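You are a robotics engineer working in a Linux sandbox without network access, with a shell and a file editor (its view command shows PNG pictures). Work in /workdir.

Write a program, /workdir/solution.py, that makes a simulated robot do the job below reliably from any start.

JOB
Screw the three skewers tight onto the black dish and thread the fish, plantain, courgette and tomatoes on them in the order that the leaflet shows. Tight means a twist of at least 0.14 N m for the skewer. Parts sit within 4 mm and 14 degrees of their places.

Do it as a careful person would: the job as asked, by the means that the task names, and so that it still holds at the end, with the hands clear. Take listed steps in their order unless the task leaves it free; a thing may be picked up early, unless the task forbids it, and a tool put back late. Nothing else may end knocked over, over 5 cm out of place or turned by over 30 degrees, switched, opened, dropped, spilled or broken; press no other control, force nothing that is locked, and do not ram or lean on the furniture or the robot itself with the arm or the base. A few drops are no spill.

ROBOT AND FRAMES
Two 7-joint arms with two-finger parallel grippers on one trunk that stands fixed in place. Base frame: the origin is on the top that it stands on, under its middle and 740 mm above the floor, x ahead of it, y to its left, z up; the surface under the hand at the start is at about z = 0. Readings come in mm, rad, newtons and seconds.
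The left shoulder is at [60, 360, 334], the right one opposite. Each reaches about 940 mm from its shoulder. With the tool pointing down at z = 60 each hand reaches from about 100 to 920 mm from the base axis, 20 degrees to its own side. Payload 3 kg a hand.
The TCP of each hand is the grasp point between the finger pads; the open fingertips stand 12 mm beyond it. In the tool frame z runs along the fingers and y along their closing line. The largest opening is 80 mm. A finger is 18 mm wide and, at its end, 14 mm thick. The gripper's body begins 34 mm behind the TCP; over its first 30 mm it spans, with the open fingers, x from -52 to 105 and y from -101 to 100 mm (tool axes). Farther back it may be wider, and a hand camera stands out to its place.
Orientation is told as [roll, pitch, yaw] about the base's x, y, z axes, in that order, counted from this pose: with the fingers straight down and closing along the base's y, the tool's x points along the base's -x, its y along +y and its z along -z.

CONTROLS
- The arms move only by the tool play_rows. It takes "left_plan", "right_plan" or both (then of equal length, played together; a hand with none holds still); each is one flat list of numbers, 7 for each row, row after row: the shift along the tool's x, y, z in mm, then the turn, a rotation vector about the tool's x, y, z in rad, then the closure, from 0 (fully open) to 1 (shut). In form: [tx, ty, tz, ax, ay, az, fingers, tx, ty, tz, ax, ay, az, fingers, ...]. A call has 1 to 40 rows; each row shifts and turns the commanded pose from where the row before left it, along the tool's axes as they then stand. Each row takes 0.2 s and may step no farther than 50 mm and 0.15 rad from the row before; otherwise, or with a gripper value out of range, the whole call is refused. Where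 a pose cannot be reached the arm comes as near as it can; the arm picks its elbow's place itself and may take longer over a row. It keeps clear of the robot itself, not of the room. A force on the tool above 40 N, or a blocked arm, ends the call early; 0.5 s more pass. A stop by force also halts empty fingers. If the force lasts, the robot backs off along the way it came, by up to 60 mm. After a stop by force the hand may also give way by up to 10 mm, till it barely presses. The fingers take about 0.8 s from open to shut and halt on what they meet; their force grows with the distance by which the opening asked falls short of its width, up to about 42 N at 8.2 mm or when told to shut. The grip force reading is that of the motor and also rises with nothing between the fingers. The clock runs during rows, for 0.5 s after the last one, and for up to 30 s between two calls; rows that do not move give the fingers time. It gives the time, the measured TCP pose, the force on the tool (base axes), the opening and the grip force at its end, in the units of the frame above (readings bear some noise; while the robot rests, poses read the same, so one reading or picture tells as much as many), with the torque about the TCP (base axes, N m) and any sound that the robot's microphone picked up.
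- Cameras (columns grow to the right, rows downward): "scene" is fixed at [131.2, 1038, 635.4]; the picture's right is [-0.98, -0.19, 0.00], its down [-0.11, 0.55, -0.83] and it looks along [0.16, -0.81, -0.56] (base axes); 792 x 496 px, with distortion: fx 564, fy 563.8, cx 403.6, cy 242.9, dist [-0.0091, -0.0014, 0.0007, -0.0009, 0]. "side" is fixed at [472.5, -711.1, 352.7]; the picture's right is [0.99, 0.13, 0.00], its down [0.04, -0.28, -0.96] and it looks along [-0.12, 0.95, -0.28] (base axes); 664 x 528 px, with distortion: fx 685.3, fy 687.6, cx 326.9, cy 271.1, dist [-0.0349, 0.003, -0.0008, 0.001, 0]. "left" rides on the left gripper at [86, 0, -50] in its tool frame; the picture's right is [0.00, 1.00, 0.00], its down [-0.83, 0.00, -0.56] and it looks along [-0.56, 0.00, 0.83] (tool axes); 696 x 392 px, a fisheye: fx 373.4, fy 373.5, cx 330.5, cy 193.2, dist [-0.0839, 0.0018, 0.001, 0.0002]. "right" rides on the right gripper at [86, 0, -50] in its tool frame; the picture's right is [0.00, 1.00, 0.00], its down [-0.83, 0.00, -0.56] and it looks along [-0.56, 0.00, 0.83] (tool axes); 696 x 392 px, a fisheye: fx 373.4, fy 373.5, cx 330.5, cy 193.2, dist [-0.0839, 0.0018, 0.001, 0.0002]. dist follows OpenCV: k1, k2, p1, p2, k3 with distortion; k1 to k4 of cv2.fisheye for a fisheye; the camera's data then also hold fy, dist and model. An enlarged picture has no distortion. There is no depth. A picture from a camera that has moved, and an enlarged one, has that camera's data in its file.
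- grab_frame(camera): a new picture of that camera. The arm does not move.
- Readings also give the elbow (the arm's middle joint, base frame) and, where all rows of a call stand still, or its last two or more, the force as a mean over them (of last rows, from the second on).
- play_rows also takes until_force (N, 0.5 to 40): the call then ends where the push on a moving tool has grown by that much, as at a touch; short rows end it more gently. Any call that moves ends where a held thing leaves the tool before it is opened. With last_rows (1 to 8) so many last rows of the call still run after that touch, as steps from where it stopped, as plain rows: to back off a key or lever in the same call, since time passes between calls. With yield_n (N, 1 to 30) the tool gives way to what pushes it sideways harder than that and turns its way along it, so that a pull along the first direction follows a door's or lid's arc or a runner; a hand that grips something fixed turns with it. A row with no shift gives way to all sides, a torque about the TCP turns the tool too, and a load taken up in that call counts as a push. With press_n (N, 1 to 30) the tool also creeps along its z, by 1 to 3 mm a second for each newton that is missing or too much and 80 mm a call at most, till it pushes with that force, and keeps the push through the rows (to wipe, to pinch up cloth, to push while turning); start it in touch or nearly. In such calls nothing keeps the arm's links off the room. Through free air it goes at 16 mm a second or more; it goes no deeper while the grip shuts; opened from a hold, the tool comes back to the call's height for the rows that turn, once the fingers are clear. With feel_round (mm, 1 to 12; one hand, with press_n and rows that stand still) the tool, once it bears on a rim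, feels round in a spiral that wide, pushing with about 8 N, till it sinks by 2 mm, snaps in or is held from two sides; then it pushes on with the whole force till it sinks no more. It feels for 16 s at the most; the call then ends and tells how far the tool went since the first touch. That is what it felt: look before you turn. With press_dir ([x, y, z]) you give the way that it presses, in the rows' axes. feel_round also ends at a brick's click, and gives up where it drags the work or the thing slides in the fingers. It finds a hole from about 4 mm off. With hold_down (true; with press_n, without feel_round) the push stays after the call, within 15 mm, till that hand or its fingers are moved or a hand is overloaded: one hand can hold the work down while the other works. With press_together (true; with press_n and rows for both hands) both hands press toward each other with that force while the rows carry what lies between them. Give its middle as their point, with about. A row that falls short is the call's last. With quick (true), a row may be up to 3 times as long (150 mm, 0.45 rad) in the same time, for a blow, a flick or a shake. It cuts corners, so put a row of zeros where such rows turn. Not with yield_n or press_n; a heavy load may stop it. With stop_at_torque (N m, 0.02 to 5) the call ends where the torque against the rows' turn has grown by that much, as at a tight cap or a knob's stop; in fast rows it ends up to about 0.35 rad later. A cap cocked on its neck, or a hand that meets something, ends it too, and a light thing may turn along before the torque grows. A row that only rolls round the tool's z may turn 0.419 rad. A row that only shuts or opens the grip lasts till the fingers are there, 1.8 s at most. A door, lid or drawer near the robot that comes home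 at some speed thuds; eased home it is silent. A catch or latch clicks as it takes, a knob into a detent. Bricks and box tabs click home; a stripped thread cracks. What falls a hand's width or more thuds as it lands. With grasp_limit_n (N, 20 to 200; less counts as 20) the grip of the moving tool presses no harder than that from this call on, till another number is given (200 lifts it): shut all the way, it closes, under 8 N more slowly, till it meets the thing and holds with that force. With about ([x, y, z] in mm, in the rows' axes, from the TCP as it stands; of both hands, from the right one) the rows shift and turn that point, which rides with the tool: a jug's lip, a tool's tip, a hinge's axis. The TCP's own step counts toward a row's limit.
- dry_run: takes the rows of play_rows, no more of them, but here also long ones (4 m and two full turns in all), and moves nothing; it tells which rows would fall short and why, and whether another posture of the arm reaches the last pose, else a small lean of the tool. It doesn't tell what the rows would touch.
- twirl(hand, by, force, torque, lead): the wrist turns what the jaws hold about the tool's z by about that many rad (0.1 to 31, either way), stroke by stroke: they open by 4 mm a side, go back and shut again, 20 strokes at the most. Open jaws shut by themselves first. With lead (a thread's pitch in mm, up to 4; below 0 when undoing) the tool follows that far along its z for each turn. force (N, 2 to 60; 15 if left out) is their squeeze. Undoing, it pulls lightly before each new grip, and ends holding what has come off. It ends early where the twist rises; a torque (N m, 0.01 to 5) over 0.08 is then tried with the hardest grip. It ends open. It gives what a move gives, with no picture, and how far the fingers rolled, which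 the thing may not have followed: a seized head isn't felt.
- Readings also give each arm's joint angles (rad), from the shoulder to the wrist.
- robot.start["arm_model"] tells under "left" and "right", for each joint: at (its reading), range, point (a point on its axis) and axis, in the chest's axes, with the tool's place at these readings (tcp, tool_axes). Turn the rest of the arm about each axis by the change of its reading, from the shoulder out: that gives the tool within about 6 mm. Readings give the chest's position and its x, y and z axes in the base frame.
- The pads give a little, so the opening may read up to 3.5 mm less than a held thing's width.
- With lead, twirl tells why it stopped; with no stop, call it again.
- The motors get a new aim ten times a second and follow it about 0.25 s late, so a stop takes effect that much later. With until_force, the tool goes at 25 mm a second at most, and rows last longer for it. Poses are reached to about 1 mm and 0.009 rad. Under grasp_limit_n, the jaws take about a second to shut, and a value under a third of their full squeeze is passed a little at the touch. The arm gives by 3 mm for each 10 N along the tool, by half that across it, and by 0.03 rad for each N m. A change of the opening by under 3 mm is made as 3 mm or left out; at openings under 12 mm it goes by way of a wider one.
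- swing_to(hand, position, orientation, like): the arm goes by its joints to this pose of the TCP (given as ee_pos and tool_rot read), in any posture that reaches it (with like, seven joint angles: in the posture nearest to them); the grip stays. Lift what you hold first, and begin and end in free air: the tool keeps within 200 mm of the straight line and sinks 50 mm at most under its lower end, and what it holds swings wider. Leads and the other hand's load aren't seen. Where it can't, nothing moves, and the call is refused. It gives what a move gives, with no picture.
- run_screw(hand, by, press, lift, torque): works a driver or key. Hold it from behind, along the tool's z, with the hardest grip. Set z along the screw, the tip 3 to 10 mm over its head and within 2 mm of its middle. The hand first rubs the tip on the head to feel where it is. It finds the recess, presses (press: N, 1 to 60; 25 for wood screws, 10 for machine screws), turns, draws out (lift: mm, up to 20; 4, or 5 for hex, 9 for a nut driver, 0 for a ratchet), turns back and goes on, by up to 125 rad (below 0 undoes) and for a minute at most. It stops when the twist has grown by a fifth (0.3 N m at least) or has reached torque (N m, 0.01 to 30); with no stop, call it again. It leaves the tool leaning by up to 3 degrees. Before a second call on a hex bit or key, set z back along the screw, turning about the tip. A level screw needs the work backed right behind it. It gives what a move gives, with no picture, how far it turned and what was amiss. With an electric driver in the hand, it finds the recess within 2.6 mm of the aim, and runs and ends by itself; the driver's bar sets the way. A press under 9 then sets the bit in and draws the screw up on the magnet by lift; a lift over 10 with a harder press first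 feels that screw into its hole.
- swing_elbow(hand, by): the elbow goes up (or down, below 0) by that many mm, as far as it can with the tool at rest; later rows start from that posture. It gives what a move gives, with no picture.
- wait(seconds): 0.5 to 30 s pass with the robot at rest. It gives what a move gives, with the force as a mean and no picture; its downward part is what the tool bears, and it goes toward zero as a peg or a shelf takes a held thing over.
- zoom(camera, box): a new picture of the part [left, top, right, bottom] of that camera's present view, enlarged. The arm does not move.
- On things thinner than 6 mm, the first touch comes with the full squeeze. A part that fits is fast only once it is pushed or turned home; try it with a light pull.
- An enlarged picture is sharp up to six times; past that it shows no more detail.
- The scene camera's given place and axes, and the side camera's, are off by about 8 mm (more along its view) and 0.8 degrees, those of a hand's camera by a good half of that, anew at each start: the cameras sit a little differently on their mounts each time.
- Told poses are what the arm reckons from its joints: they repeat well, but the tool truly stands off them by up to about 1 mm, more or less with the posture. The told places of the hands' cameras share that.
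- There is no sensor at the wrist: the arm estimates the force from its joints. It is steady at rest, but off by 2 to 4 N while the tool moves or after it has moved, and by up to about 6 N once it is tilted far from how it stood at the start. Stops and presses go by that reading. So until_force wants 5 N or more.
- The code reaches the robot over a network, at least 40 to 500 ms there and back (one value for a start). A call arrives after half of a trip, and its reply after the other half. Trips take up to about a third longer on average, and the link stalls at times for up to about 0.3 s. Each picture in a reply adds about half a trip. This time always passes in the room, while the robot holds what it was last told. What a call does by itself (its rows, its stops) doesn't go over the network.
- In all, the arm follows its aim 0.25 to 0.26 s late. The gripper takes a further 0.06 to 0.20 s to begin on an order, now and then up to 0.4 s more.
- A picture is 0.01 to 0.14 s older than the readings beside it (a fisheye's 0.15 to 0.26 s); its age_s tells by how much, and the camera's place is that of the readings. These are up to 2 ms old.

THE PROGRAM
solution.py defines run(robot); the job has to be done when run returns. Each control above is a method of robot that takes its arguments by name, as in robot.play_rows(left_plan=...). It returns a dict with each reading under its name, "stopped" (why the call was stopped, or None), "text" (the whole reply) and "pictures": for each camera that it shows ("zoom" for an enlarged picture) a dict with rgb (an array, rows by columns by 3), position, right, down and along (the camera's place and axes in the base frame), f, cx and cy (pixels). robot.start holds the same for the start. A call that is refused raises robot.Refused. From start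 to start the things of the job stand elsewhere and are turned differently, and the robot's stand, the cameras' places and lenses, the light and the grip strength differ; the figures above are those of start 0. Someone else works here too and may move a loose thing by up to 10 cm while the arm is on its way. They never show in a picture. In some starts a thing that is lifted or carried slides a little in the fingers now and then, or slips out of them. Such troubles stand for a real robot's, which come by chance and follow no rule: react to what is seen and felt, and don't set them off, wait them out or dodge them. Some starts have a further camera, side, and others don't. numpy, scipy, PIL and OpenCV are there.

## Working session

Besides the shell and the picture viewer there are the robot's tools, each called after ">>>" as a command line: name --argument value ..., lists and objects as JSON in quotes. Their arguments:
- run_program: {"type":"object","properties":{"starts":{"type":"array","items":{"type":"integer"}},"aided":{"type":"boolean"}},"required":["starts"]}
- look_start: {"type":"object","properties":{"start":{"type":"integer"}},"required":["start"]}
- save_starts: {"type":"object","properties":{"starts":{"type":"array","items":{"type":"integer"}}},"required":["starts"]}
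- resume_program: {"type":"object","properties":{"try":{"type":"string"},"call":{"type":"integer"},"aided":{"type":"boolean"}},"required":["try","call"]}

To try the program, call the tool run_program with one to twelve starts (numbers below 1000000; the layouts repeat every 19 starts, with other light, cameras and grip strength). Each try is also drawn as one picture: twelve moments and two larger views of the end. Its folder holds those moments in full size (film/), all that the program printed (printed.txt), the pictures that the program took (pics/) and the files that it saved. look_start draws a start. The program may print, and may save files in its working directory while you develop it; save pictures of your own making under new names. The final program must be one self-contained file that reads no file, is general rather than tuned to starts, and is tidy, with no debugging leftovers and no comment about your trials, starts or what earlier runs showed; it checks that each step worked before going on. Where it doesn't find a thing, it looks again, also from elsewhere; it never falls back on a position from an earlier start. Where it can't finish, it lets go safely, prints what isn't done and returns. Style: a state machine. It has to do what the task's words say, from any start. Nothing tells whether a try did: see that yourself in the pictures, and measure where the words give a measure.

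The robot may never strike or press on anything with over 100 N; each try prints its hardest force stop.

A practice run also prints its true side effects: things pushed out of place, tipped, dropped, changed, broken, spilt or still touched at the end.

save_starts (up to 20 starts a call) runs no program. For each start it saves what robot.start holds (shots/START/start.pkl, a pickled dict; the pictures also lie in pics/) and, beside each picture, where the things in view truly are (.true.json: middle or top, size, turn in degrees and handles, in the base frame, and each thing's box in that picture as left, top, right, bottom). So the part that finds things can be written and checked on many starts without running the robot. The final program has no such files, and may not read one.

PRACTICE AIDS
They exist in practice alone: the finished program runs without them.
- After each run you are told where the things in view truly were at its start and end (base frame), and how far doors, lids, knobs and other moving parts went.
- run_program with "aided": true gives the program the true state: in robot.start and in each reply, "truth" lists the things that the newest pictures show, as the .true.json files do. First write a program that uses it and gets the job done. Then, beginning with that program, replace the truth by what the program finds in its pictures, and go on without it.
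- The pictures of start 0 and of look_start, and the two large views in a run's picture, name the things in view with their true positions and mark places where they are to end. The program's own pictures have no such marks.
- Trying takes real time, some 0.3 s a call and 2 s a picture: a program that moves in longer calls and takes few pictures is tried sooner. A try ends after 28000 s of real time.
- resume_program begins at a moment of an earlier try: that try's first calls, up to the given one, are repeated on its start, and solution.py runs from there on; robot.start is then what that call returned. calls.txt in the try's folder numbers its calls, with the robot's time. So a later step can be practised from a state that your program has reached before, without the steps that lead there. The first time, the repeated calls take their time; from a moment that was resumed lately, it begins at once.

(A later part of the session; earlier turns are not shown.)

```bash
cd /workdir && sed -n 331,660p src/h_job.py
```

```text
        """Those that stand it upright on the bare table, where it can be taken anew."""
        return self.to_table(arm, held, upright(held))

    def to_table(self, arm, held, poses=None):
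        """Those that put it on the bare table, as it lay unless poses are given."""
        obstacles = self.scene.obstacles(self.thing)
        for spot in free_spots(self.scene, obstacles):
            yield from usable(set_downs(arm, held, spot, [(self.thing.axes, 0)] if poses is None else poses), obstacles)

    def good_grasps(self):
        """The usable grasps from which the thing can be brought to its post, then those that lead to a new grip."""
        obstacles, verdicts = self.scene.obstacles(self.thing), {}
        arms = sorted(self.arms, key=lambda arm: arm is not self.arm)
        onward = (self.to_post, self.to_stand, self.to_table)
        for manner, goals in ((grasps, onward), (fingertip_grasps, onward[1:])):
            passes = {arm: list(itertools.tee(usable(manner(arm, self.thing), obstacles), 3)) for arm in arms}
            for ways, arm in itertools.product(goals, arms):
                for grasp in passes[arm].pop():
                    held = grasp.held
                    shape = held.axes if held.kind is FISH else held.axes[:, 2]
                    key = ways, arm, tuple(shape.round(1).ravel()), held.centre.round(-1).sum()
                    if key not in verdicts:
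                        verdicts[key] = any(ways(arm, held))
                    if verdicts[key]:
                        yield grasp

    def pick(self):
        """Takes the thing, after a last look from close by."""
        thing = self.thing
        if not self.begin(self.good_grasps()):
            return self.make_room
        arm, grasp = self.arm, self.descent
        arm.move(grasp.ready, grasp.R)
        centre, quality = thing.centre, 1.0
        if not (thing.kind is SKEWER and thing.lies()):
            glimpse = self.scene.glimpse(arm.picture(), thing, thing.centre, 9)
            centre, _, quality = adjusted([glimpse], thing.centre, thing.axes, 3 * np.eye(3)[:2])
        if quality < 0.4 or np.linalg.norm(centre - thing.centre) > 4:
            self.withdraw()
            thing.failures += 0.5
            self.troubles += 0.25
            return self.locate
        shift = (centre - thing.centre) / 2
        thing.centre, grasp.p = thing.centre + shift, grasp.p + shift
        if self.lower(step=5) > 3:
            return self.miss
        if thing.kind is TOMATO:
            arm.ease_shut(33.2, 30.3)
        else:
            arm.shut(200 if thing.kind is SKEWER else 20)
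        if not self.holds(grasp.held):
            return self.miss
        if thing.kind is SKEWER and not thing.lies() and self.scene.boards[0].covers(thing.centre):
            self.scene.pegs.append(balls([*thing.centre[:2], PEG_TOP - 4], 4))
        self.held, self.lifted = grasp.held, True
        self.held.centre += (grasp.p - arm.pose()[0]) @ grasp.R * [1, 0, 1]
        self.withdraw()
        return self.carry

    def miss(self):
        """Backs off from a grasp that failed, so as to try another."""
        print(f"pick: the fingers did not get the {self.thing.kind.name}")
        self.thing.missed.append(self.descent.R[:, 1])
        self.thing.failures += 0.5
        self.troubles += 0.5
        self.release(self.descent.opening)
        return self.locate

    def make_room(self):
        """Where the hand has no way to a thing or a post: measures the things round it, then moves one aside."""
        goal = self.thing or self.post
        near = self.scene.neighbours(goal.balls() if self.thing else goal.balls(self.scene.dish))
        unmeasured = [thing for thing in near if thing.axes is None]
        for thing in unmeasured:
            self.measure(thing)
        if unmeasured:
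            return self.pick if self.thing else self.choose
        print(f"make_room: there is no way to the {self.thing.kind.name if self.thing else 'skewer'}")
        goal.failures += 3
        self.troubles += 0.5
        if not near or goal.failures < 6:
            return self.choose
        return self.move_aside(min(near, key=lambda thing: thing.failures))

    def carry(self):
        """Brings the held thing over its post, or sets it down where this grip will not do."""
        self.check_hold()
        return self.align if self.begin(self.to_post(self.arm, self.held)) else self.set_down

    def check_hold(self):
        if not self.holds(self.held):
            raise Trouble(f"the {self.held.kind.name} has slipped out of the fingers")

    def slide(self):
        """How far the held piece shows to have slid in the fingers, across the camera's sight."""
        wide, (centre, axes), R = self.arm.picture(), self.held_pose(), self.arm.pose()[1]
        across = unit(np.cross(centre - wide.eye, R[:, 1]))
        found = adjusted([Glimpse(wide, self.held.kind, centre, 14)], centre, axes, [4 * across, R[:, 1]])[0]
        return (found - centre) @ across

    def find_nut(self, wide):
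        """Measures where the held skewer's nut hangs; far aside means that it has turned in the fingers."""
        (centre, axes), (p, R), held = self.held_pose(), self.arm.pose(), self.held
        glimpse = Glimpse(self.arm.enlarged(wide, centre, 45), SKEWER, centre, 18)
        aside = [4 * np.cross(R[:, 1], axes[:, 2]), R[:, 1]]
        for shifts in (aside, [*aside, 4 * axes[:, 2]]):
            found, _, quality = adjusted([glimpse], centre, axes, shifts)
            if quality > 0.6:
                found = (found - p) @ R
                angle = np.arctan2(*found[::2]) - np.arctan2(*held.centre[::2])
                held.centre, held.axes = found, turn("y", angle * (abs(angle) > 0.045)) @ held.axes
                return

    def align(self):
        """Measures the dish and the held thing, and brings the two into line."""
        arm = self.arm
        for _ in range(4):
            wide = arm.picture()
            self.check_hold()
            if not self.check_dish(wide):
                return self.carry
            self.scene.follow(wide, self.thing)
            if self.held.kind is SKEWER:
                self.find_nut(wide)
            p, R = arm.aim
            options = deliveries(arm, self.held, self.scene.dish, self.post)
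            descent = max(options, key=lambda option: np.trace(option.R @ R.T), default=None)
            if descent is None or not descent.possible(self.scene.obstacles(self.post, self.thing)):
                self.withdraw()
                self.troubles += 0.5
                return self.carry
            self.descent = descent
            if np.linalg.norm((descent.ready - p)[:2]) > 15:
                arm.rise(descent.top[2])
                arm.move(descent.top, descent.R)
            arm.move(descent.ready, descent.R, 25)
            if np.linalg.norm(descent.ready - p) < 5:
                return self.seat if self.held.kind is SKEWER else self.thread
        raise Trouble(f"the {self.held.kind.name} does not come into line")

    def set_down(self):
        """Puts the held thing on the table."""
        self.withdraw()
        self.check_hold()
        if not any(self.begin(ways(self.arm, self.held)) for ways in (self.to_stand, self.to_table)):
            raise Trouble(f"there is no room for the {self.held.kind.name}")
        descent = self.descent
        self.arm.move(descent.ready, descent.R)
        self.lower(below=8 if self.held.kind is SKEWER else 2, step=2, force=6)
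        self.thing.centre, self.thing.axes = self.held_pose()[0], None
        self.troubles += 0.25
        self.release(descent.opening + 10)
        return self.choose

    # States: fitting a thing

    def seat(self):
        """Sets the skewer's nut over the stud."""
        arm = self.arm
        self.lower(below=1, step=2, force=6)
        if self.held_pose()[0][2] > NUT_TOP + 8:
            arm.feel(*arm.aim, press_n=6, feel_round=4, press_dir=(-UP @ arm.aim[1]).tolist())
        self.check_hold()
        if self.held_pose()[0][2] > NUT_TOP + 8:
            raise Trouble("the nut does not go over the stud")
        self.scene.put_on(self.post, self.thing)
        self.held = self.thing = None
        if arm.aim[1][2, 2] > -0.998:
            self.release(40)
        return self.screw

    def screw(self):
        """Spins the skewer down its thread till it stops."""
        scene, post = self.scene, self.post
        if not self.descent:
            if not self.reach_post(rod_grasps):
                return self.make_room
            if not 2.5 < self.arm.shut(200) < 12:
                raise Trouble("the fingers did not get the skewer")
        left, stopped = THREAD_ANGLE, None
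        while left > 1 and not stopped:
            rolled, stopped = self.arm.twirl(left)
            left -= max(rolled, 3)
        if stopped and not ("too hard" in stopped or "twist" in stopped):
            raise Trouble(stopped)
        post.screwed = True
        self.release(26)
        return self.tighten

    def reach_post(self, ways):
        """Brings open fingers round a part of the post's skewer; False where there is no way."""
        scene, post = self.scene, self.post
        if not self.begin(self.with_either_arm(lambda arm: ways(arm, scene.dish, post), post)):
            return False
        arm, descent, before = self.arm, self.descent, scene.dish.stud(post.index, 0)
        if not self.check_dish(arm.picture()):
            return self.reach_post(ways)
        shift = scene.dish.stud(post.index, 0) - before
        descent.p = descent.p + shift
        arm.move(descent.top + shift, descent.R)
        if self.lower(step=6) > 3:
            raise Trouble("something stopped the hand short of the skewer")
        return True

    def tighten(self):
        """Turns the nut, stroke by stroke, till its teeth show that it stands while the firm grip slips round it."""
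        if not self.reach_post(nut_grasps):
            return self.make_room
        arm, post, teeth = self.arm, self.post, []
        (p, R), nut = arm.aim, self.scene.dish.stud(post.index, NUT_TOP)
        for stroke in range(7):
            if not 18 < arm.shut(NUT_GRIP) < 31 or arm.read("gripper_force") < 12:
                raise Trouble("the fingers did not get the nut")
            arm.move(p, self.descent.turned, 20)
            arm.open(34)
            arm.move(p, R)
            if stroke:
                teeth.append(knurl(arm.enlarged(arm.picture(), nut, 22), nut))
            post.tight = len(teeth) > 1 and np.cos(teeth[-1] - teeth[-2]).mean() > 0.4
            if post.tight:
                break
        self.withdraw()
        post.screwed = post.tight
        self.troubles += 2 * (not post.tight)
        return self.choose

    def mouth(self):
        """The place of the lower end of the held piece's hole."""
        centre, axes = self.held_pose()
        return centre - self.held.kind.height / 2 * axes[:, 2]

    def thread(self):
        """Lowers the piece over the skewer's tip, feeling round for its hole if need be, and lets it slide down."""
        arm, kind, R = self.arm, self.held.kind, self.descent.R
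        above = self.scene.dish.stud(self.post.index, TIP + 8)
        aside = [3.5 * turn("z", np.radians(way)) @ np.cross(UP, R[:, 1]) for way in (0, 180, 60, 240, 120, 300)]
        before = self.slide() if kind is TOMATO else 0.0
        for offset in [0 * UP, *aside]:
            for _ in range(3):
                shift = above + offset - self.mouth()
                if np.linalg.norm(shift) > 0.7:
                    arm.nudge(shift)
            start = arm.aim[0]
            stopped = arm.feel(start - 19 * UP, R, 1.2, until_force=6)
            if self.mouth()[2] < TIP - 4:
                break
            arm.rise(start[2])
        else:
            print(f"thread: the {kind.name} does not go over the tip")
            return self.set_down
        self.check_hold()
        if kind is TOMATO and abs(self.slide() - before) > 2.5:
            print("thread: the tip has pushed the tomato aside")
            return self.set_down
        if not stopped:
            arm.feel(np.r_[start[:2], self.descent.p[2]], R, 3, until_force=6)
        self.release(self.descent.opening)
        return self.inspect

    def inspect(self):
        """Looks whether the thing has come to rest where it belongs."""
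        post, kind, dish = self.post, self.thing.kind, self.scene.dish
        height = NUT_TOP + 3 if kind is SKEWER else post.level(post.threaded) + kind.height / 2
        place, sights = dish.stud(post.index, height), []
        for looks in range(3):
            wide = self.look(place, sights) if looks else self.arm.picture()
            glimpse = self.scene.glimpse(self.arm.enlarged(wide, place, 45), self.thing, place, 14)
            centre, axes, quality = adjusted([glimpse], place, dish.axes, np.diag([1, 1, 8]), [0.3 * UP])
            if quality > (0.5 if kind is SKEWER else 0.3) and np.linalg.norm(centre - place) < 8:
                post.askew = rotvec(axes @ dish.axes.T)[2]
                if kind.corners and abs(post.askew) > MOST_ASKEW and self.misses < 2:
                    return self.straighten
                self.scene.put_on(post, self.thing)
                return self.choose
        print(f"inspect: the {kind.name} is not on its post")
        self.troubles += 0.25
        return self.survey

    def straighten(self):
        """Turns a piece on its skewer till it faces as the leaflet shows."""
        self.misses += 1
        if self.reach_post(top_piece_grasps):
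            arm, (p, R) = self.arm, self.arm.aim
            arm.shut(20)
            arm.move(p, self.descent.turned, 12)
            arm.open(self.descent.opening)
            arm.move(p, R)
            self.withdraw()
        return self.inspect

    # States: mishaps and the end

    def recover(self):
        """Backs off, and goes on with what the hand still holds or else takes stock."""
        arm = self.arm
        arm.call("wait", seconds=0.5)
        if self.thing:
            self.thing.failures += 1
        if self.held and self.holds(self.held):
            self.withdraw()
            self.misses += 1
            return self.carry if self.misses % 3 and self.troubles < MOST_TROUBLES else self.set_down
        self.release(max(arm.read("opening") + 8 * (self.held is not None or arm.closure == 1), 30))
        lifted, self.lifted = self.lifted, False
        return self.inspect if lifted and self.thing and self.post else self.survey

    def finish(self):
        for arm in sorted(self.arms, key=lambda arm: arm is not self.arm):
            self.park(arm)
        return self.report

    def report(self):
        for post in self.scene.posts:
            missing = [kind.name for kind in post.recipe[post.threaded :]]
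            if not post.tight:
                print(f"Not done: skewer {post.index + 1} is not screwed tight.")
            if missing:
                print(f"Not done: skewer {post.index + 1} lacks {', '.join(missing)}.")


def run(robot):
    job = Job(robot)
    job.run(job.start)
```

```bash
cd /workdir && cat src/c_colour.py src/c_view.py src/d_things.py
```

```text
from a_base import *


def solid(mask, slit):
    """A mask without its holes, and without slits as narrow as given."""
    closed = cv2.morphologyEx(mask.astype(np.uint8), cv2.MORPH_CLOSE, np.ones((int(slit) // 2 * 2 + 1,) * 2))
    return ndimage.binary_fill_holes(closed)


def table_colour(rgb):
    """The mean colour of the green table in a wide picture."""
    r, g, b = pixels = rgb[::3, ::3].reshape(-1, 3).T.astype(float)
    return np.median(pixels[:, (g > 1.08 * r) & (g > 1.03 * b) & (g > 50)], axis=1)


def materials(rgb, table):
    """A mask for each material, and each pixel's lack of green, from colours balanced so that the table is grey."""
    colour = cv2.GaussianBlur(rgb.astype(np.float32), (0, 0), 0.8) / np.float32(table) + 0.02
    light = colour.sum(axis=2)
    red, blue = (colour[..., 0] - colour[..., 1]) / light, colour[..., 2] / light
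    light = light / np.percentile(light[::4, ::4], 75)
    lit, glaring = light > 0.12, rgb[..., :2].min(axis=2) > 235
    orange = lit & (red > 0.09) & (red < 0.33) & (blue < 0.26) & (blue < 0.37 - 0.6 * red)
    olive = lit & (blue < 0.22) & (blue < 0.31 - 0.87 * red)
    pale = (red > 0.03) & (red < 0.09) & (blue > 0.21) & (blue < 0.305 + 0.03 * glaring) & (light > 0.6)
    pink = lit & (red > 0.04) & (red < 0.3) & (blue > 0.281 - 0.2 * red) & (blue < 0.4)
    neutral = (red > 0.03) & (red < 0.14) & (abs(blue - 0.335) < 0.065)
    tomato = lit & (red > 0.3) & (blue > 0.26 - 0.45 * red)
    grey = neutral & (red < 0.11) & (blue > 0.275 + 0.3 * red) & (light > 0.5)
    return {
        "table": lit & (abs(red) < 0.03) & (abs(blue - 0.325) < 0.035),
        "blue": lit & (blue > 0.42),
        "black": neutral & (light < 0.5) | (light < 0.18),
        "grey": grey & (red > 0.04),
        "metal": neutral & (light > 0.3),
        "orange": orange & ~olive,
        "slice": orange & ~olive,
        "pale": pale,
        "flesh": pink & (red > 0.075),
        "pink": pink & (red > 0.1) & (light > 0.45) & ~solid(tomato, 15),
        "tomato": tomato,
        "plantain": orange | lit & (red > 0) & (red < 0.33) & (blue < 0.26),
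        "courgette": pale | lit & (red < 0.1) & (blue < 0.285 - 0.2 * red),
        "fish": pink,
        "skewer": grey,
    }, red + blue
from c_colour import *


class View:
    """A hand camera's picture, placed by the measured error of its mount."""

    def __init__(self, picture, tool, mount, table):
        self.rgb = picture["rgb"]
        self.masks, self.ungreen = materials(self.rgb, table)
        self.told_eye = np.array(picture["position"], float)
        self.told_axes = np.column_stack([picture[k] for k in ("right", "down", "along")])
        self.focal = np.array([picture["f"], picture.get("fy", picture["f"])])
        self.middle = np.array([picture["cx"], picture["cy"]])
        self.fisheye = np.array(picture["dist"]) if picture.get("model") == "fisheye" else None
        self.open = np.ones(self.rgb.shape[:2], bool)
        self.tool, self.wide = tool, None
        self.place(mount)

    def place(self, mount):
        self.eye = self.told_eye + self.tool @ mount[:3]
        self.axes = from_rotvec(self.tool @ mount[3:]) @ self.told_axes

    def pixels(self, points):
        local = (np.reshape(points, (-1, 3)) - self.eye) @ self.axes
        if self.fisheye is None:
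            return local[:, :2] / np.maximum(local[:, 2:], 1) * self.focal + self.middle
        off = np.linalg.norm(local[:, :2], axis=1, keepdims=True) + 1e-9
        angle = np.minimum(np.arctan2(off, local[:, 2:]), 1.45)
        bent = angle * np.polyval(np.r_[self.fisheye[::-1], 1], angle**2)
        return local[:, :2] / off * bent * self.focal + self.middle

    def local_rays(self, pixels):
        flat = (np.reshape(pixels, (-1, 2)) - self.middle) / self.focal
        if self.fisheye is not None:
            flat = cv2.fisheye.undistortPoints(flat[None], np.eye(3), self.fisheye)[0]
        rays = np.c_[flat, np.ones(len(flat))]
        return rays / np.linalg.norm(rays, axis=1, keepdims=True)

    def scale(self, point):
        """Pixels for each mm at a point."""
        return self.focal[0] / np.linalg.norm(point - self.eye)

    def circle(self, point, radius):
        """The mask of a ball round a point."""
        ahead = unit(point - self.eye)
        side = unit(np.cross(ahead, self.axes[:, 1]))
        rim = point + radius * (np.outer(np.cos(AROUND), side) + np.outer(np.sin(AROUND), np.cross(ahead, side)))
        return self.cover(rim)

    def cover(self, points):
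        """The mask of the convex hull of some points."""
        mask = np.zeros(self.rgb.shape[:2], np.uint8)
        return cv2.fillConvexPoly(mask, cv2.convexHull(np.int32(self.pixels(points).round())), 1) > 0

    def without(self, bodies):
        """This view with what some bodies, each given as balls, hide left out."""
        view = copy.copy(self)
        for balls in bodies:
            points = balls[:, None, :3] + balls[:, 3, None, None] * np.r_[np.eye(3), -np.eye(3)]
            view.open = view.open & ~ndimage.binary_dilation(self.cover(points), iterations=8)
        return view

    def sample(self, mask, points):
        """The mask's values where the points show; False for those out of the picture or seen too flatly."""
        points = np.reshape(points, (-1, 3))
        u, v = self.pixels(points).round().astype(int).T
        offsets = points - self.eye
        steep = offsets[:, 2] < -0.55 * np.linalg.norm(offsets, axis=1)
        shown = steep & (u >= 0) & (v >= 0) & (u < mask.shape[1]) & (v < mask.shape[0])
        return shown & mask[v * shown, u * shown]

    def at_height(self, pixels, z):
        rays = self.local_rays(pixels) @ self.axes.T
        return self.eye + rays * (z - self.eye[2]) / np.minimum(rays[:, 2:], -0.05)


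class Outline:
    """The rim of a patch in a view, to be compared with a convex body."""

    def __init__(self, view, patch, trusted, most=140):
        rows, cols = np.nonzero((patch[:, 1:] != patch[:, :-1]) & trusted[:, 1:])
        across = np.c_[cols + 0.5, rows]
        rows, cols = np.nonzero((patch[1:] != patch[:-1]) & trusted[1:])
        pixels = np.r_[across, np.c_[cols, rows + 0.5]]
        self.pixels = pixels[np.random.default_rng(0).permutation(len(pixels))[:most]]
        self.view = view
        if not len(pixels):
            return
        rays = view.local_rays(self.pixels)
        ahead = unit(rays.mean(axis=0))
        side = unit(np.cross([0, 1, 0], ahead))
        self.facing = np.column_stack([side, np.cross(ahead, side), ahead])
        rays = rays @ self.facing
        self.flat = rays[:, :2] / rays[:, 2:]

    def misfit(self, vertices):
        """How many mm each point of the rim lies outside the body's silhouette."""
        local = (vertices - self.view.eye) @ (self.view.axes @ self.facing)
        flat = local[:, :2] / local[:, 2:]
        hull = flat[cv2.convexHull(np.float32(flat * 1000), returnPoints=False)[:, 0]]
        edges = np.roll(hull, -1, axis=0) - hull
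        normals = edges[:, ::-1] * [1, -1] / (np.linalg.norm(edges, axis=1, keepdims=True) + 1e-12)
        return (self.flat @ normals.T - (hull * normals).sum(axis=1)).max(axis=1) * local[:, 2].mean()
from c_view import *
from c_colour import *



def ring(radius, z):
    return np.column_stack([radius * np.cos(AROUND), radius * np.sin(AROUND), np.full(len(AROUND), z)])


def barrel(*levels):
    """A body that is the same upside down, from (radius, z) of its upper half."""
    return np.vstack([ring(radius, side * z) for radius, z in levels for side in (1, -1)])


class Kind:
    """A sort of food. Its hole runs along its own z; skin or a corner marks its own -y."""

    def __init__(self, name, height, body, seed, face=None, corners=0):
        self.name, self.height, self.body = name, height, body
        self.seed, self.face, self.corners = seed, face, corners
        self.reach = np.linalg.norm(body, axis=1).max()


SQUARE = 18.35 - 1.73 * np.cos(4 * AROUND) + 0.2 * np.cos(8 * AROUND)
PENTAGON = 19.6 + 0.65 * np.cos(5 * (AROUND + np.pi / 2))
BALL = [(15.9 * np.cos(a), 17.0 * np.sin(a)) for a in np.linspace(0.07, 0.965, 7)]
FISH = Kind("fish", 25, barrel((SQUARE, 11), (SQUARE - 0.8, 12.5)), "pink", corners=4)
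PLANTAIN = Kind("plantain", 21, barrel((PENTAGON, 9.5), (PENTAGON - 1, 10.5)), "slice", PENTAGON - 1.2, 5)
COURGETTE = Kind("courgette", 17, barrel((20.9, 7.5), (20, 8.5)), "pale", 19.8)
TOMATO = Kind("tomato", 28, barrel(*BALL), "tomato")
SKEWER = Kind("skewer", 0, ring(12, -1), "grey")  # seen by the top of its nut
KINDS = (FISH, PLANTAIN, COURGETTE, TOMATO)
NUT_HEIGHT = 18.5
TEETH = 18  # round a nut
DIMMEST = {FISH: 0.3, SKEWER: 0.6}  # of its brightest part: these two have nearly the black dish's hue


def fit(misfit, start, spread, widths=(4, 3, 2, 1.5, 1, 0.7, 0.7, 0.7)):
    """The numbers, within about their spread of the start, that leave the least misfit."""
    start, spread = np.array(start, float), np.array(spread, float)
    x = start.copy()
    for width in widths:
        errors = misfit(x)
        J = np.column_stack([misfit(x + step) - errors for step in np.diag(spread * 0.02)]) / 0.02
        weighted = J.T / (1 + (errors / width) ** 2) / width**2
        pull = weighted @ errors + (x - start) / spread
        x -= spread * np.linalg.solve(weighted @ J + np.eye(len(x)), pull)
    return x


def agreement(errors):
    """From 0 to 1: the share of the errors that are well under a millimetre."""
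    return np.mean(1 / (1 + (errors / 0.8) ** 2))


def disc(size):
    size = int(size) // 2 * 2 + 1
    return cv2.getStructuringElement(cv2.MORPH_ELLIPSE, (size, size))


def patches(mask, thinnest):
    """The labels, areas and middles of a mask's patches, without what is thinner than given."""
    mask = cv2.morphologyEx(mask.astype(np.uint8), cv2.MORPH_OPEN, disc(max(thinnest, 3)))
    _, labels, stats, middles = cv2.connectedComponentsWithStats(mask)
    return labels, stats[1:, cv2.CC_STAT_AREA], middles[1:]


def seeds(view, kind):
    """The mask that gives away a kind in a wide view. Grey that borders on flesh is a fish's skin, not a nut."""
    mask = view.masks[kind.seed] & view.open
    if kind not in (FISH, SKEWER):
        return mask
    flesh, wood = (patches(view.masks[name], size)[0] > 0 for name, size in (("pink", 3), ("orange", 11)))
    flesh = ndimage.binary_dilation(flesh, iterations=2) & ~cv2.dilate(np.uint8(wood), disc(25)).astype(bool)
    labels, areas, _ = patches(view.masks["grey"] & view.open, 3)
    rims = ndimage.grey_dilation(labels, 3) * (labels == 0)
    bordering = 1 + np.flatnonzero(ndimage.mean(flesh, rims, 1 + np.arange(len(areas))) > 0.2)
    skin = ndimage.binary_dilation(np.isin(labels, bordering))
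    return mask | skin if kind is FISH else mask & ~skin


def lumps(patch, scale, kind):
    """The middles of the things of this kind that a patch can be, where up to three may touch."""
    thinnest = {SKEWER: 8, TOMATO: 5}.get(kind, 12)
    labels, areas, _ = patches(patch if kind is SKEWER else ndimage.binary_fill_holes(patch), thinnest * scale)
    for label, area in enumerate(areas / scale**2, 1):
        pixels = np.float32(np.argwhere(labels == label)[:, ::-1])
        for count in (n for n in (1, 2, 3) if (190 if n == 1 else 1.3 * kind.reach**2) < area / n < 5 * kind.reach**2):
            rounds = cv2.TERM_CRITERIA_MAX_ITER, 20, 0
            _, nearest, middles = cv2.kmeans(pixels, count, None, rounds, 3, cv2.KMEANS_PP_CENTERS)
            if np.linalg.norm(pixels - middles[nearest[:, 0]], axis=1).max() < (kind.reach + 7) * scale:
                yield from middles
                break


class Glimpse:
    """What one view shows of a piece: its outline, its cut face and its hole."""

    def __init__(self, view, kind, near, within=9):
        self.view, self.kind, self.sight = view, kind, unit(near - view.eye)
        scale = view.scale(near)
        inside = view.circle(near, kind.reach + within) & view.open
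        trusted = cv2.erode(inside.astype(np.uint8), disc(5)) > 0
        if kind in DIMMEST and inside.any():
            light = view.rgb[..., 0] * (view.masks[kind.name] & inside)
            inside &= light > DIMMEST[kind] * np.percentile(light[inside], 95)
        seed = patches(view.masks[kind.seed] & inside, 2.5 * scale)[0] > 0
        labels = patches(view.masks[kind.name] & inside, 1.5 * scale)[0]
        patch = solid(np.isin(labels, labels[seed & (labels > 0)]), 7 * scale)
        self.outline = Outline(view, patch, trusted)
        self.found = patch.sum() > (120 if kind is SKEWER else 250) * scale**2 and len(self.outline.pixels) > 40
        self.face = self.hole = None
        if not self.found:
            return
        if kind in (FISH, TOMATO):
            self.hole = self.find_hole(patch, scale)
        elif kind.face is not None and seed.sum() > 300 * scale**2:
            self.face = Outline(view, solid(seed, 7 * scale), trusted)

    def find_hole(self, patch, scale):
        red = cv2.GaussianBlur(self.view.rgb[..., 0].astype(np.float32), (0, 0), 0.6 * scale)
        lid = cv2.morphologyEx(red * patch, cv2.MORPH_CLOSE, np.ones((int(11 * scale) // 2 * 2 + 1,) * 2))
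        depth = (1 - red / (lid + 1)) * cv2.erode(patch.astype(np.uint8), disc(3 * scale))
        if depth.max() < 0.4:
            return None
        labels = ndimage.label(depth > 0.7 * depth.max())[0]
        pixel = ndimage.center_of_mass(labels == labels.flat[depth.argmax()])[::-1]
        return self.view.axes @ self.view.local_rays(pixel)[0]

    def misfit(self, centre, axes):
        kind, sight = self.kind, self.view.eye - centre
        errors = [self.outline.misfit(kind.body @ axes.T + centre)]
        side = 1 if sight @ axes[:, 2] > 0 else -1
        if self.face:
            errors.append(self.face.misfit(ring(kind.face, side * kind.height / 2) @ axes.T + centre))
        if self.hole is not None:
            mouth = side * (kind.height / 2 - 3) * axes[:, 2]
            errors.append(np.repeat(np.cross(mouth - sight, self.hole) * 0.4, 12))
        return np.concatenate(errors)


def crossing(lines):
    """The point nearest to some lines, each given by a point and a direction."""
    across = [np.eye(3) - np.outer(way, way) for _, way in lines]
    return np.linalg.solve(sum(across), sum(a @ point for a, (point, _) in zip(across, lines)))


def adjusted(glimpses, centre, axes, shifts, turns=()):
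    """The pose that fits best, and how well, given the ways in which it may be shifted and turned and how far."""
    if not all(glimpse.found for glimpse in glimpses):
        return centre, axes, 0.0
    ways = np.array([np.r_[shift, 0, 0, 0] for shift in shifts] + [np.r_[0, 0, 0, way] for way in turns])

    def pose(x):
        change = x @ ways
        return centre + change[:3], from_rotvec(change[3:]) @ axes

    def misfit(x):
        return np.concatenate([glimpse.misfit(*pose(x)) for glimpse in glimpses])

    x = fit(misfit, np.zeros(len(ways)), np.ones(len(ways)))
    return *pose(x), agreement(misfit(x))


def fit_piece(glimpses):
    """A piece's centre and axes from two or more glimpses, and how well they agree."""
    kind = glimpses[0].kind
    middle = crossing([(g.view.eye, g.view.axes @ g.outline.facing[:, 2]) for g in glimpses])
    spins = np.arange(4) * np.pi / 2 / kind.corners if kind.corners else [0]
    tilts = [(0, 0)] + [(tilt, way) for tilt in (0.45, 1.0, np.pi / 2) for way in AROUND[::4]]
    trials = [turn("z", way) @ turn("y", tilt) @ turn("z", spin) for tilt, way in tilts for spin in spins]
    trials.sort(key=lambda axes: sum(np.log1p((g.misfit(middle, axes) / 2) ** 2).sum() for g in glimpses))
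    fits = [adjusted(glimpses, middle, axes, 5 * np.eye(3), 0.3 * np.eye(3)) for axes in trials[:4]]
    centre, axes, quality = max(fits, key=lambda found: found[2])
    return centre, axes if axes[2, 2] > 0 else axes @ turn("y", np.pi), quality


def rod_showing(view, nuts, ways):
    """For each guess of a nut's middle and its rod's way: how much of the rod shows as a thin grey stripe."""
    points = nuts[:, None] + ways[:, None] * np.linspace(24, 128, 14)[:, None]
    aside = np.cross(ways, nuts - view.eye)
    aside = 5.5 * aside[:, None] / np.linalg.norm(aside, axis=1)[:, None, None]
    colours = np.log(cv2.GaussianBlur(view.rgb.astype(np.float32), (0, 0), 1) + 10) * view.open[..., None]
    left, middle, right = (
        cv2.remap(colours, np.float32(view.pixels(points + side * aside)).reshape(len(nuts), -1, 2), None, 1)
        for side in (-1, 0, 1)
    )
    stripe = np.clip(((middle - left) * (middle - right)).sum(axis=2), 0, None) ** 0.5
    metal = view.sample(view.masks["metal"], points).reshape(stripe.shape)
    return (np.tanh(stripe / 0.3) * (0.3 + 0.7 * metal)).mean(axis=1)


def fit_lying(views, nut):
    """The pose of a skewer that lies with its nut near a point, and how well its rod shows there."""
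    random = np.random.default_rng(0)
    guesses = random.normal([*nut, 0, -0.05], [2, 2, 2, 9, 0.15], (12000, 5))
    for _ in range(7):
        yaw, pitch = guesses[:, 3:].T
        ways = np.column_stack([np.cos(yaw) * np.cos(pitch), np.sin(yaw) * np.cos(pitch), np.sin(pitch)])
        showing = np.array([rod_showing(view, guesses[:, :3], ways) for view in views])
        best = np.argsort(((guesses[:, :3] - nut) ** 2).sum(axis=1) / 800 - showing.mean(axis=0))[:20]
        found, quality = guesses[best[0]], showing[:, best[0]].min()
        guesses = np.repeat(guesses[best], 60, axis=0) + random.normal(0, [0.6, 0.6, 0.6, 0.006, 0.012], (1200, 5))
    axes = turn("z", found[3]) @ turn("y", np.pi / 2 - found[4])
    return found[:3] + NUT_HEIGHT / 2 * axes[:, 2], axes, quality


def fit_skewer(glimpses):
    """The pose of a skewer that stands or lies, and how well the glimpses agree."""
    nut = crossing([(g.view.eye, g.sight) for g in glimpses])
    standing = adjusted(glimpses, nut, np.eye(3), 5 * np.eye(3))
    views = [g.view.wide for g in glimpses]
    if standing[2] > 0.55 or rod_showing(views[-1], nut[None], UP[None]) > 0.6:
        return standing
    return fit_lying(views, nut - 6 * UP)  # what shows of a lying nut is its lit upper side


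def skin_sides(views, centre, axes):
    """A fish chunk's axes, turned in each way that may bring its skin to its own -y."""
    side = np.array([(x, -16.8, z) for x in np.linspace(-9, 9, 7) for z in np.linspace(-7, 7, 5)])
    unseen = []
    for turned in (axes @ turn("z", angle) for angle in AROUND[::10]):
        facing = [-turned[:, 1] @ unit(view.eye - centre + 17 * turned[:, 1]) for view in views]
        view = views[np.argmax(facing)]
        if max(facing) < 0.2:
            unseen.append(turned)
        elif view.sample(view.masks["flesh"], centre + side @ turned.T).mean() < 0.4:
            return [turned]
    return unseen or [axes]


def knurl(view, near):
    """The phases of a nut's teeth, in each sixth of some circles round its rim."""
    centre = adjusted([Glimpse(view, SKEWER, near)], near, np.eye(3), 2 * np.eye(3)[:2])[0]
    angles = np.linspace(0, 2 * np.pi, 10 * TEETH, endpoint=False)
    rim = np.column_stack([np.cos(angles), np.sin(angles), 0 * angles])
    u, v = view.pixels([centre - UP + radius * rim for radius in np.linspace(11, 12.6, 9)]).T
    light = ndimage.map_coordinates(view.rgb[..., 1].astype(float), [v, u], order=1).reshape(9, -1)
    return np.angle((light * np.exp(1j * TEETH * angles)).reshape(9, 6, -1).sum(axis=2))
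```

```bash
cd /workdir && cat src/00_head.txt src/a_base.py src/e_arm.py
```

```text
"""Screws three skewers onto the black dish and threads the food on them as the leaflet shows.

Lengths are in mm, angles in rad, places in the robot's base frame. Things are found by their
colours in the hand cameras' pictures, and measured by fitting their shapes to their outlines.
"""
import copy
import itertools
import re

import cv2
import numpy as np
from scipy import ndimage
from scipy.spatial import distance
from scipy.spatial.transform import Rotation

UP = np.array([0.0, 0.0, 1.0])
AROUND = np.linspace(0, 2 * np.pi, 40, endpoint=False)
TOOL_DOWN = np.diag([-1.0, 1.0, -1.0])
ELBOW_UP = (0, 1, 3, 4, 5, 6)  # the joints that move; the third stays at 0
DRAWN_IN = (-0.87, 0, 2.56, 0, 1.45)  # joints 2 to 6 with the hand high and near the shoulder


def turn(axis, angle):
    """Rotation matrix about a unit axis, or about 'x', 'y' or 'z'."""
    x, y, z = np.eye(3)["xyz".index(axis)] if isinstance(axis, str) else axis
    k = np.array([[0, -z, y], [z, 0, -x], [-y, x, 0]])
    return np.eye(3) + np.sin(angle) * k + (1 - np.cos(angle)) * k @ k


def rotvec(R):
    return cv2.Rodrigues(np.ascontiguousarray(R))[0].ravel()


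def from_rotvec(v):
    return cv2.Rodrigues(np.array(v, float))[0]


def unit(v):
    return np.asarray(v, float) / np.linalg.norm(v)


def hand_axes(yaw, lean=0.0, roll=0.0):
    """Tool axes with the fingers down; a lean above 0 raises the camera's side."""
    return turn("z", yaw) @ turn("x", roll) @ turn("y", lean) @ TOOL_DOWN


class Kinematics:
    """One arm's joints, from the model that the robot tells."""

    def __init__(self, model, chest):
        self.at = np.array(model["at"])
        self.low, self.high = np.array(model["range"]).T
        self.points = np.array(model["point"]) + chest
        self.axes = np.array([unit(a) for a in model["axis"]])
        self.tcp = np.array(model["tcp"]) + chest
        self.tool = Rotation.from_matrix(np.array(model["tool_axes"]).T).as_matrix()
        self.shoulder = self.points[0]

    def forward(self, q):
        """The tool's place and axes, and each joint's point and axis."""
        R, t = np.eye(3), np.zeros(3)
        points, axes = np.empty((7, 3)), np.empty((7, 3))
        for i in range(7):
            points[i], axes[i] = R @ self.points[i] + t, R @ self.axes[i]
            R = R @ from_rotvec(self.axes[i] * (q[i] - self.at[i]))
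            t = points[i] - R @ self.points[i]
        return R @ self.tcp + t, R @ self.tool, points, axes

    def solve(self, p, R, seed, free=range(7), margin=0.06):
        """Joint angles near the seed that reach the pose, or None."""
        q, free = np.array(seed, float), list(free)
        for _ in range(30):
            here, axes_now, points, axes = self.forward(q)
            error = np.r_[(p - here) / 300, rotvec(R @ axes_now.T)]
            if np.abs(error).max() < 2e-3:
                return q
            J = np.c_[np.cross(axes, here - points) / 300, axes].T[:, free]
            step = J.T @ np.linalg.solve(J @ J.T + 1e-3 * np.eye(6), error)
            q[free] += step * min(1, 0.5 / np.abs(step).max())
            q = np.clip(q, self.low + margin, self.high - margin)
        return None

    def posture(self, p, R):
        """The elbow-up joint angles for a pose, or None."""
        wrist = p - 210 * R[:, 2] - self.shoulder
        if not 170 < np.linalg.norm(wrist) < 790:
            return None
        seed = np.array([np.arctan2(wrist[1], wrist[0]) * self.axes[0, 2], 0.2, 0, 2.0, 0, 1.0, 0])
        left_over = rotvec(self.forward(seed)[1].T @ R)
        seed[6] = left_over[2] * np.sign(self.axes[6] @ self.tool[:, 2])
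        middle = (self.low[6] + self.high[6]) / 2
        seed[6] = (seed[6] - middle + np.pi) % (2 * np.pi) - np.pi + middle
        return self.solve(p, R, seed, free=ELBOW_UP, margin=0.12)
from d_things import *

CAMERA = np.array([86.0, 0.0, -50.0])
CAMERA_SIGHT = unit([-0.56, 0.0, 0.83])
HAND_BOXES = [
    [(-21, -102, -46), (21, 102, -34)],  # palm
    [(-32, -103, -105), (32, 103, -44)],  # body
    [(-53, -45, -95), (-28, 45, -48)],  # box behind the body
    [(69, -14, -73), (106, 14, -34)],  # camera
    [(25, -6, -98), (75, 6, -60)],  # camera stalk
    [(-52, -52, -275), (52, 52, -105)],  # wrist
]
CORNERS = np.array(list(itertools.product((0, 1), repeat=3)))
PARKING_PLACES = ((190, 830, 400.0), (150, 740, 430.0), (260, 740, 430.0))


class Trouble(Exception):
    """A step did not go as it should."""


def finger_boxes(opening):
    """The low and high corners of the fingers' parts, in the tool's frame."""
    inner = opening / 2
    one = np.array([[(-9.5, inner, -12), (9.5, inner + 14.5, 12)], [(-11, inner, -34), (11, inner + 27, -8)]])
    return np.r_[one, np.sort(one * [1, -1, 1], axis=1)]


def hand_boxes(opening):
    return np.r_[finger_boxes(opening), HAND_BOXES]


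def corners(boxes):
    return boxes[:, :1] + CORNERS * (boxes[:, 1:] - boxes[:, :1])


class Arm:
    """One arm with its gripper and camera."""

    def __init__(self, robot, side):
        self.robot, self.side = robot, side
        self.outward = 1 if side == "left" else -1
        self.joints = Kinematics(robot.start["arm_model"][side], np.array(robot.start["chest position"]))
        self.parking = [(np.multiply(p, [1, self.outward, 1]), hand_axes(self.outward * 1.3, 0.2)) for p in PARKING_PLACES]
        self.bounds = None
        self.reading = robot.start
        self.aim = self.pose()
        self.closure = 0.0
        self.settled = False
        self.parked = False
        self.mount = np.zeros(6)
        self.swell = 0.0
        self.table = None

    def read(self, name):
        return np.array(self.reading[f"{self.side}_{name}"], float)

    def pose(self):
        return self.read("ee_pos"), Rotation.from_euler("xyz", self.read("tool_rot")).as_matrix() @ TOOL_DOWN

    def call(self, control, **arguments):
        """Runs a control of the robot, and tells why it was stopped, if it was."""
        self.reading = getattr(self.robot, control)(**arguments)
        self.settled = control == "wait"
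        if self.reading["stopped"] or control == "twirl" or "press_n" in arguments:
            self.aim = self.pose()
        return self.reading["stopped"]

    def plan(self, rows):
        return {f"{self.side}_plan": [float(x) for row in rows for x in (*row, self.closure)]}

    def rows_to(self, p, R, step):
        start, axes = self.aim
        turning = rotvec(axes.T @ R)
        count = min(40, int(max(np.linalg.norm(p - start), np.linalg.norm(turning) * 250) / step) + 1)
        stages = [axes @ from_rotvec(turning * i / count) for i in range(count)]
        return [np.r_[(p - start) @ stage, turning] / count for stage in stages]

    def can_pass(self, places):
        """Whether the robot reckons that the hand, turned as it is, gets to these places in turn."""
        p, R = self.aim
        rows = [np.r_[step @ R, 0, 0, 0] for step in np.diff([p, *places], axis=0)]
        return "every row is in reach" in self.robot.dry_run(**self.plan(rows))["text"]

    def feel(self, p, R, step=3, **options):
        """Goes straight toward a pose, and tells why it stopped short, if it did."""
        plan = self.plan(self.rows_to(p, R, step))
        self.aim = np.array(p, float), R
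        return self.call("play_rows", **plan, **options)

    def move(self, p, R, step=35):
        stopped = self.feel(p, R, step)
        if stopped or np.linalg.norm(self.pose()[0] - p) > 6:
            self.aim = self.pose()
            raise Trouble(stopped or "the arm fell short of its aim")

    def nudge(self, shift):
        """Shifts the hand from where it truly stands."""
        self.aim = self.pose()[0], self.aim[1]
        self.move(self.aim[0] + shift, self.aim[1], 10)

    def rise(self, height, step=35):
        p, R = self.aim
        if p[2] < height - 1:
            self.move(np.r_[p[:2], height], R, step)

    def swing(self, p, R, posture):
        """Goes by the joints to a pose; False where the robot knows no way there."""
        orientation = Rotation.from_matrix(R @ TOOL_DOWN).as_euler("xyz")
        try:
            stopped = self.call(
                "swing_to", hand=self.side, position=p.tolist(), orientation=orientation.tolist(), like=posture.tolist()
            )
        except self.robot.Refused:
            return False
        self.parked = False
        if stopped:
            raise Trouble(stopped)
        self.aim = p, R
        return True

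    def open(self, opening):
        if abs(self.closure - (1 - opening / 80)) > 0.01:
            self.closure = 1 - opening / 80
            self.call("play_rows", **self.plan(np.zeros((1, 6))))

    def shut(self, force):
        """Grips, and gives the opening that is left."""
        self.closure = 1.0
        self.call("play_rows", **self.plan(np.zeros((3, 6))), grasp_limit_n=force)
        return float(self.read("opening"))

    def ease_shut(self, widest, narrowest):
        """Closes a little farther each time, till the fingers just press; a large step would squeeze with 20 N."""
        opening = widest
        for _ in range(12):
            self.closure = 1 - opening / 80
            rows = [0, 0, 0, 0, 0, 0, self.closure - 0.06, 0, 0, 0, 0, 0, 0, self.closure]
            self.call("play_rows", **{f"{self.side}_plan": rows})
            force = self.read("gripper_force")
            if 1.2 < force < 9 or opening < narrowest:
                return
            opening += 0.5 if force > 9 else -0.35
        self.open(widest + 5)

    def twirl(self, angle):
        """Spins what the fingers hold; gives how far they rolled, and why they stopped, if they did."""
        stopped = self.call("twirl", hand=self.side, by=angle, force=30, torque=0.2, lead=1.0)
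        self.closure = 1 - float(self.read("opening")) / 80
        return float(re.search(r"fingers rolled: (-?[\d.]+)", self.reading["text"])[1]), stopped

    def picture(self):
        if not self.settled:
            self.call("wait", seconds=0.5)
        picture = self.robot.grab_frame(camera=self.side)["pictures"][self.side]
        if self.table is None:
            self.table = table_colour(picture["rgb"])
        return self.view(picture)

    def enlarged(self, wide, point, radius):
        """A close view round a point that the present wide view shows."""
        height, width = wide.rgb.shape[:2]
        middle = np.clip(wide.pixels(point)[0], 12, [width - 12, height - 12])
        half = max(radius * wide.scale(point), 20)
        extent = np.minimum(half, np.minimum(middle, [width, height] - middle))
        box = [int(x) for x in (*(middle - extent), *(middle + extent))]
        close = self.view(self.robot.zoom(camera=self.side, box=box)["pictures"]["zoom"])
        close.wide = wide
        return close

    def view(self, picture):
        p, R = self.pose()
        view = View(picture, R, self.mount, self.table)
        padded = finger_boxes(self.read("opening")) + [[-3], [3]]
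        view.open = ~np.any([view.cover(p + box @ R.T) for box in corners(padded)], axis=0)
        return view
```

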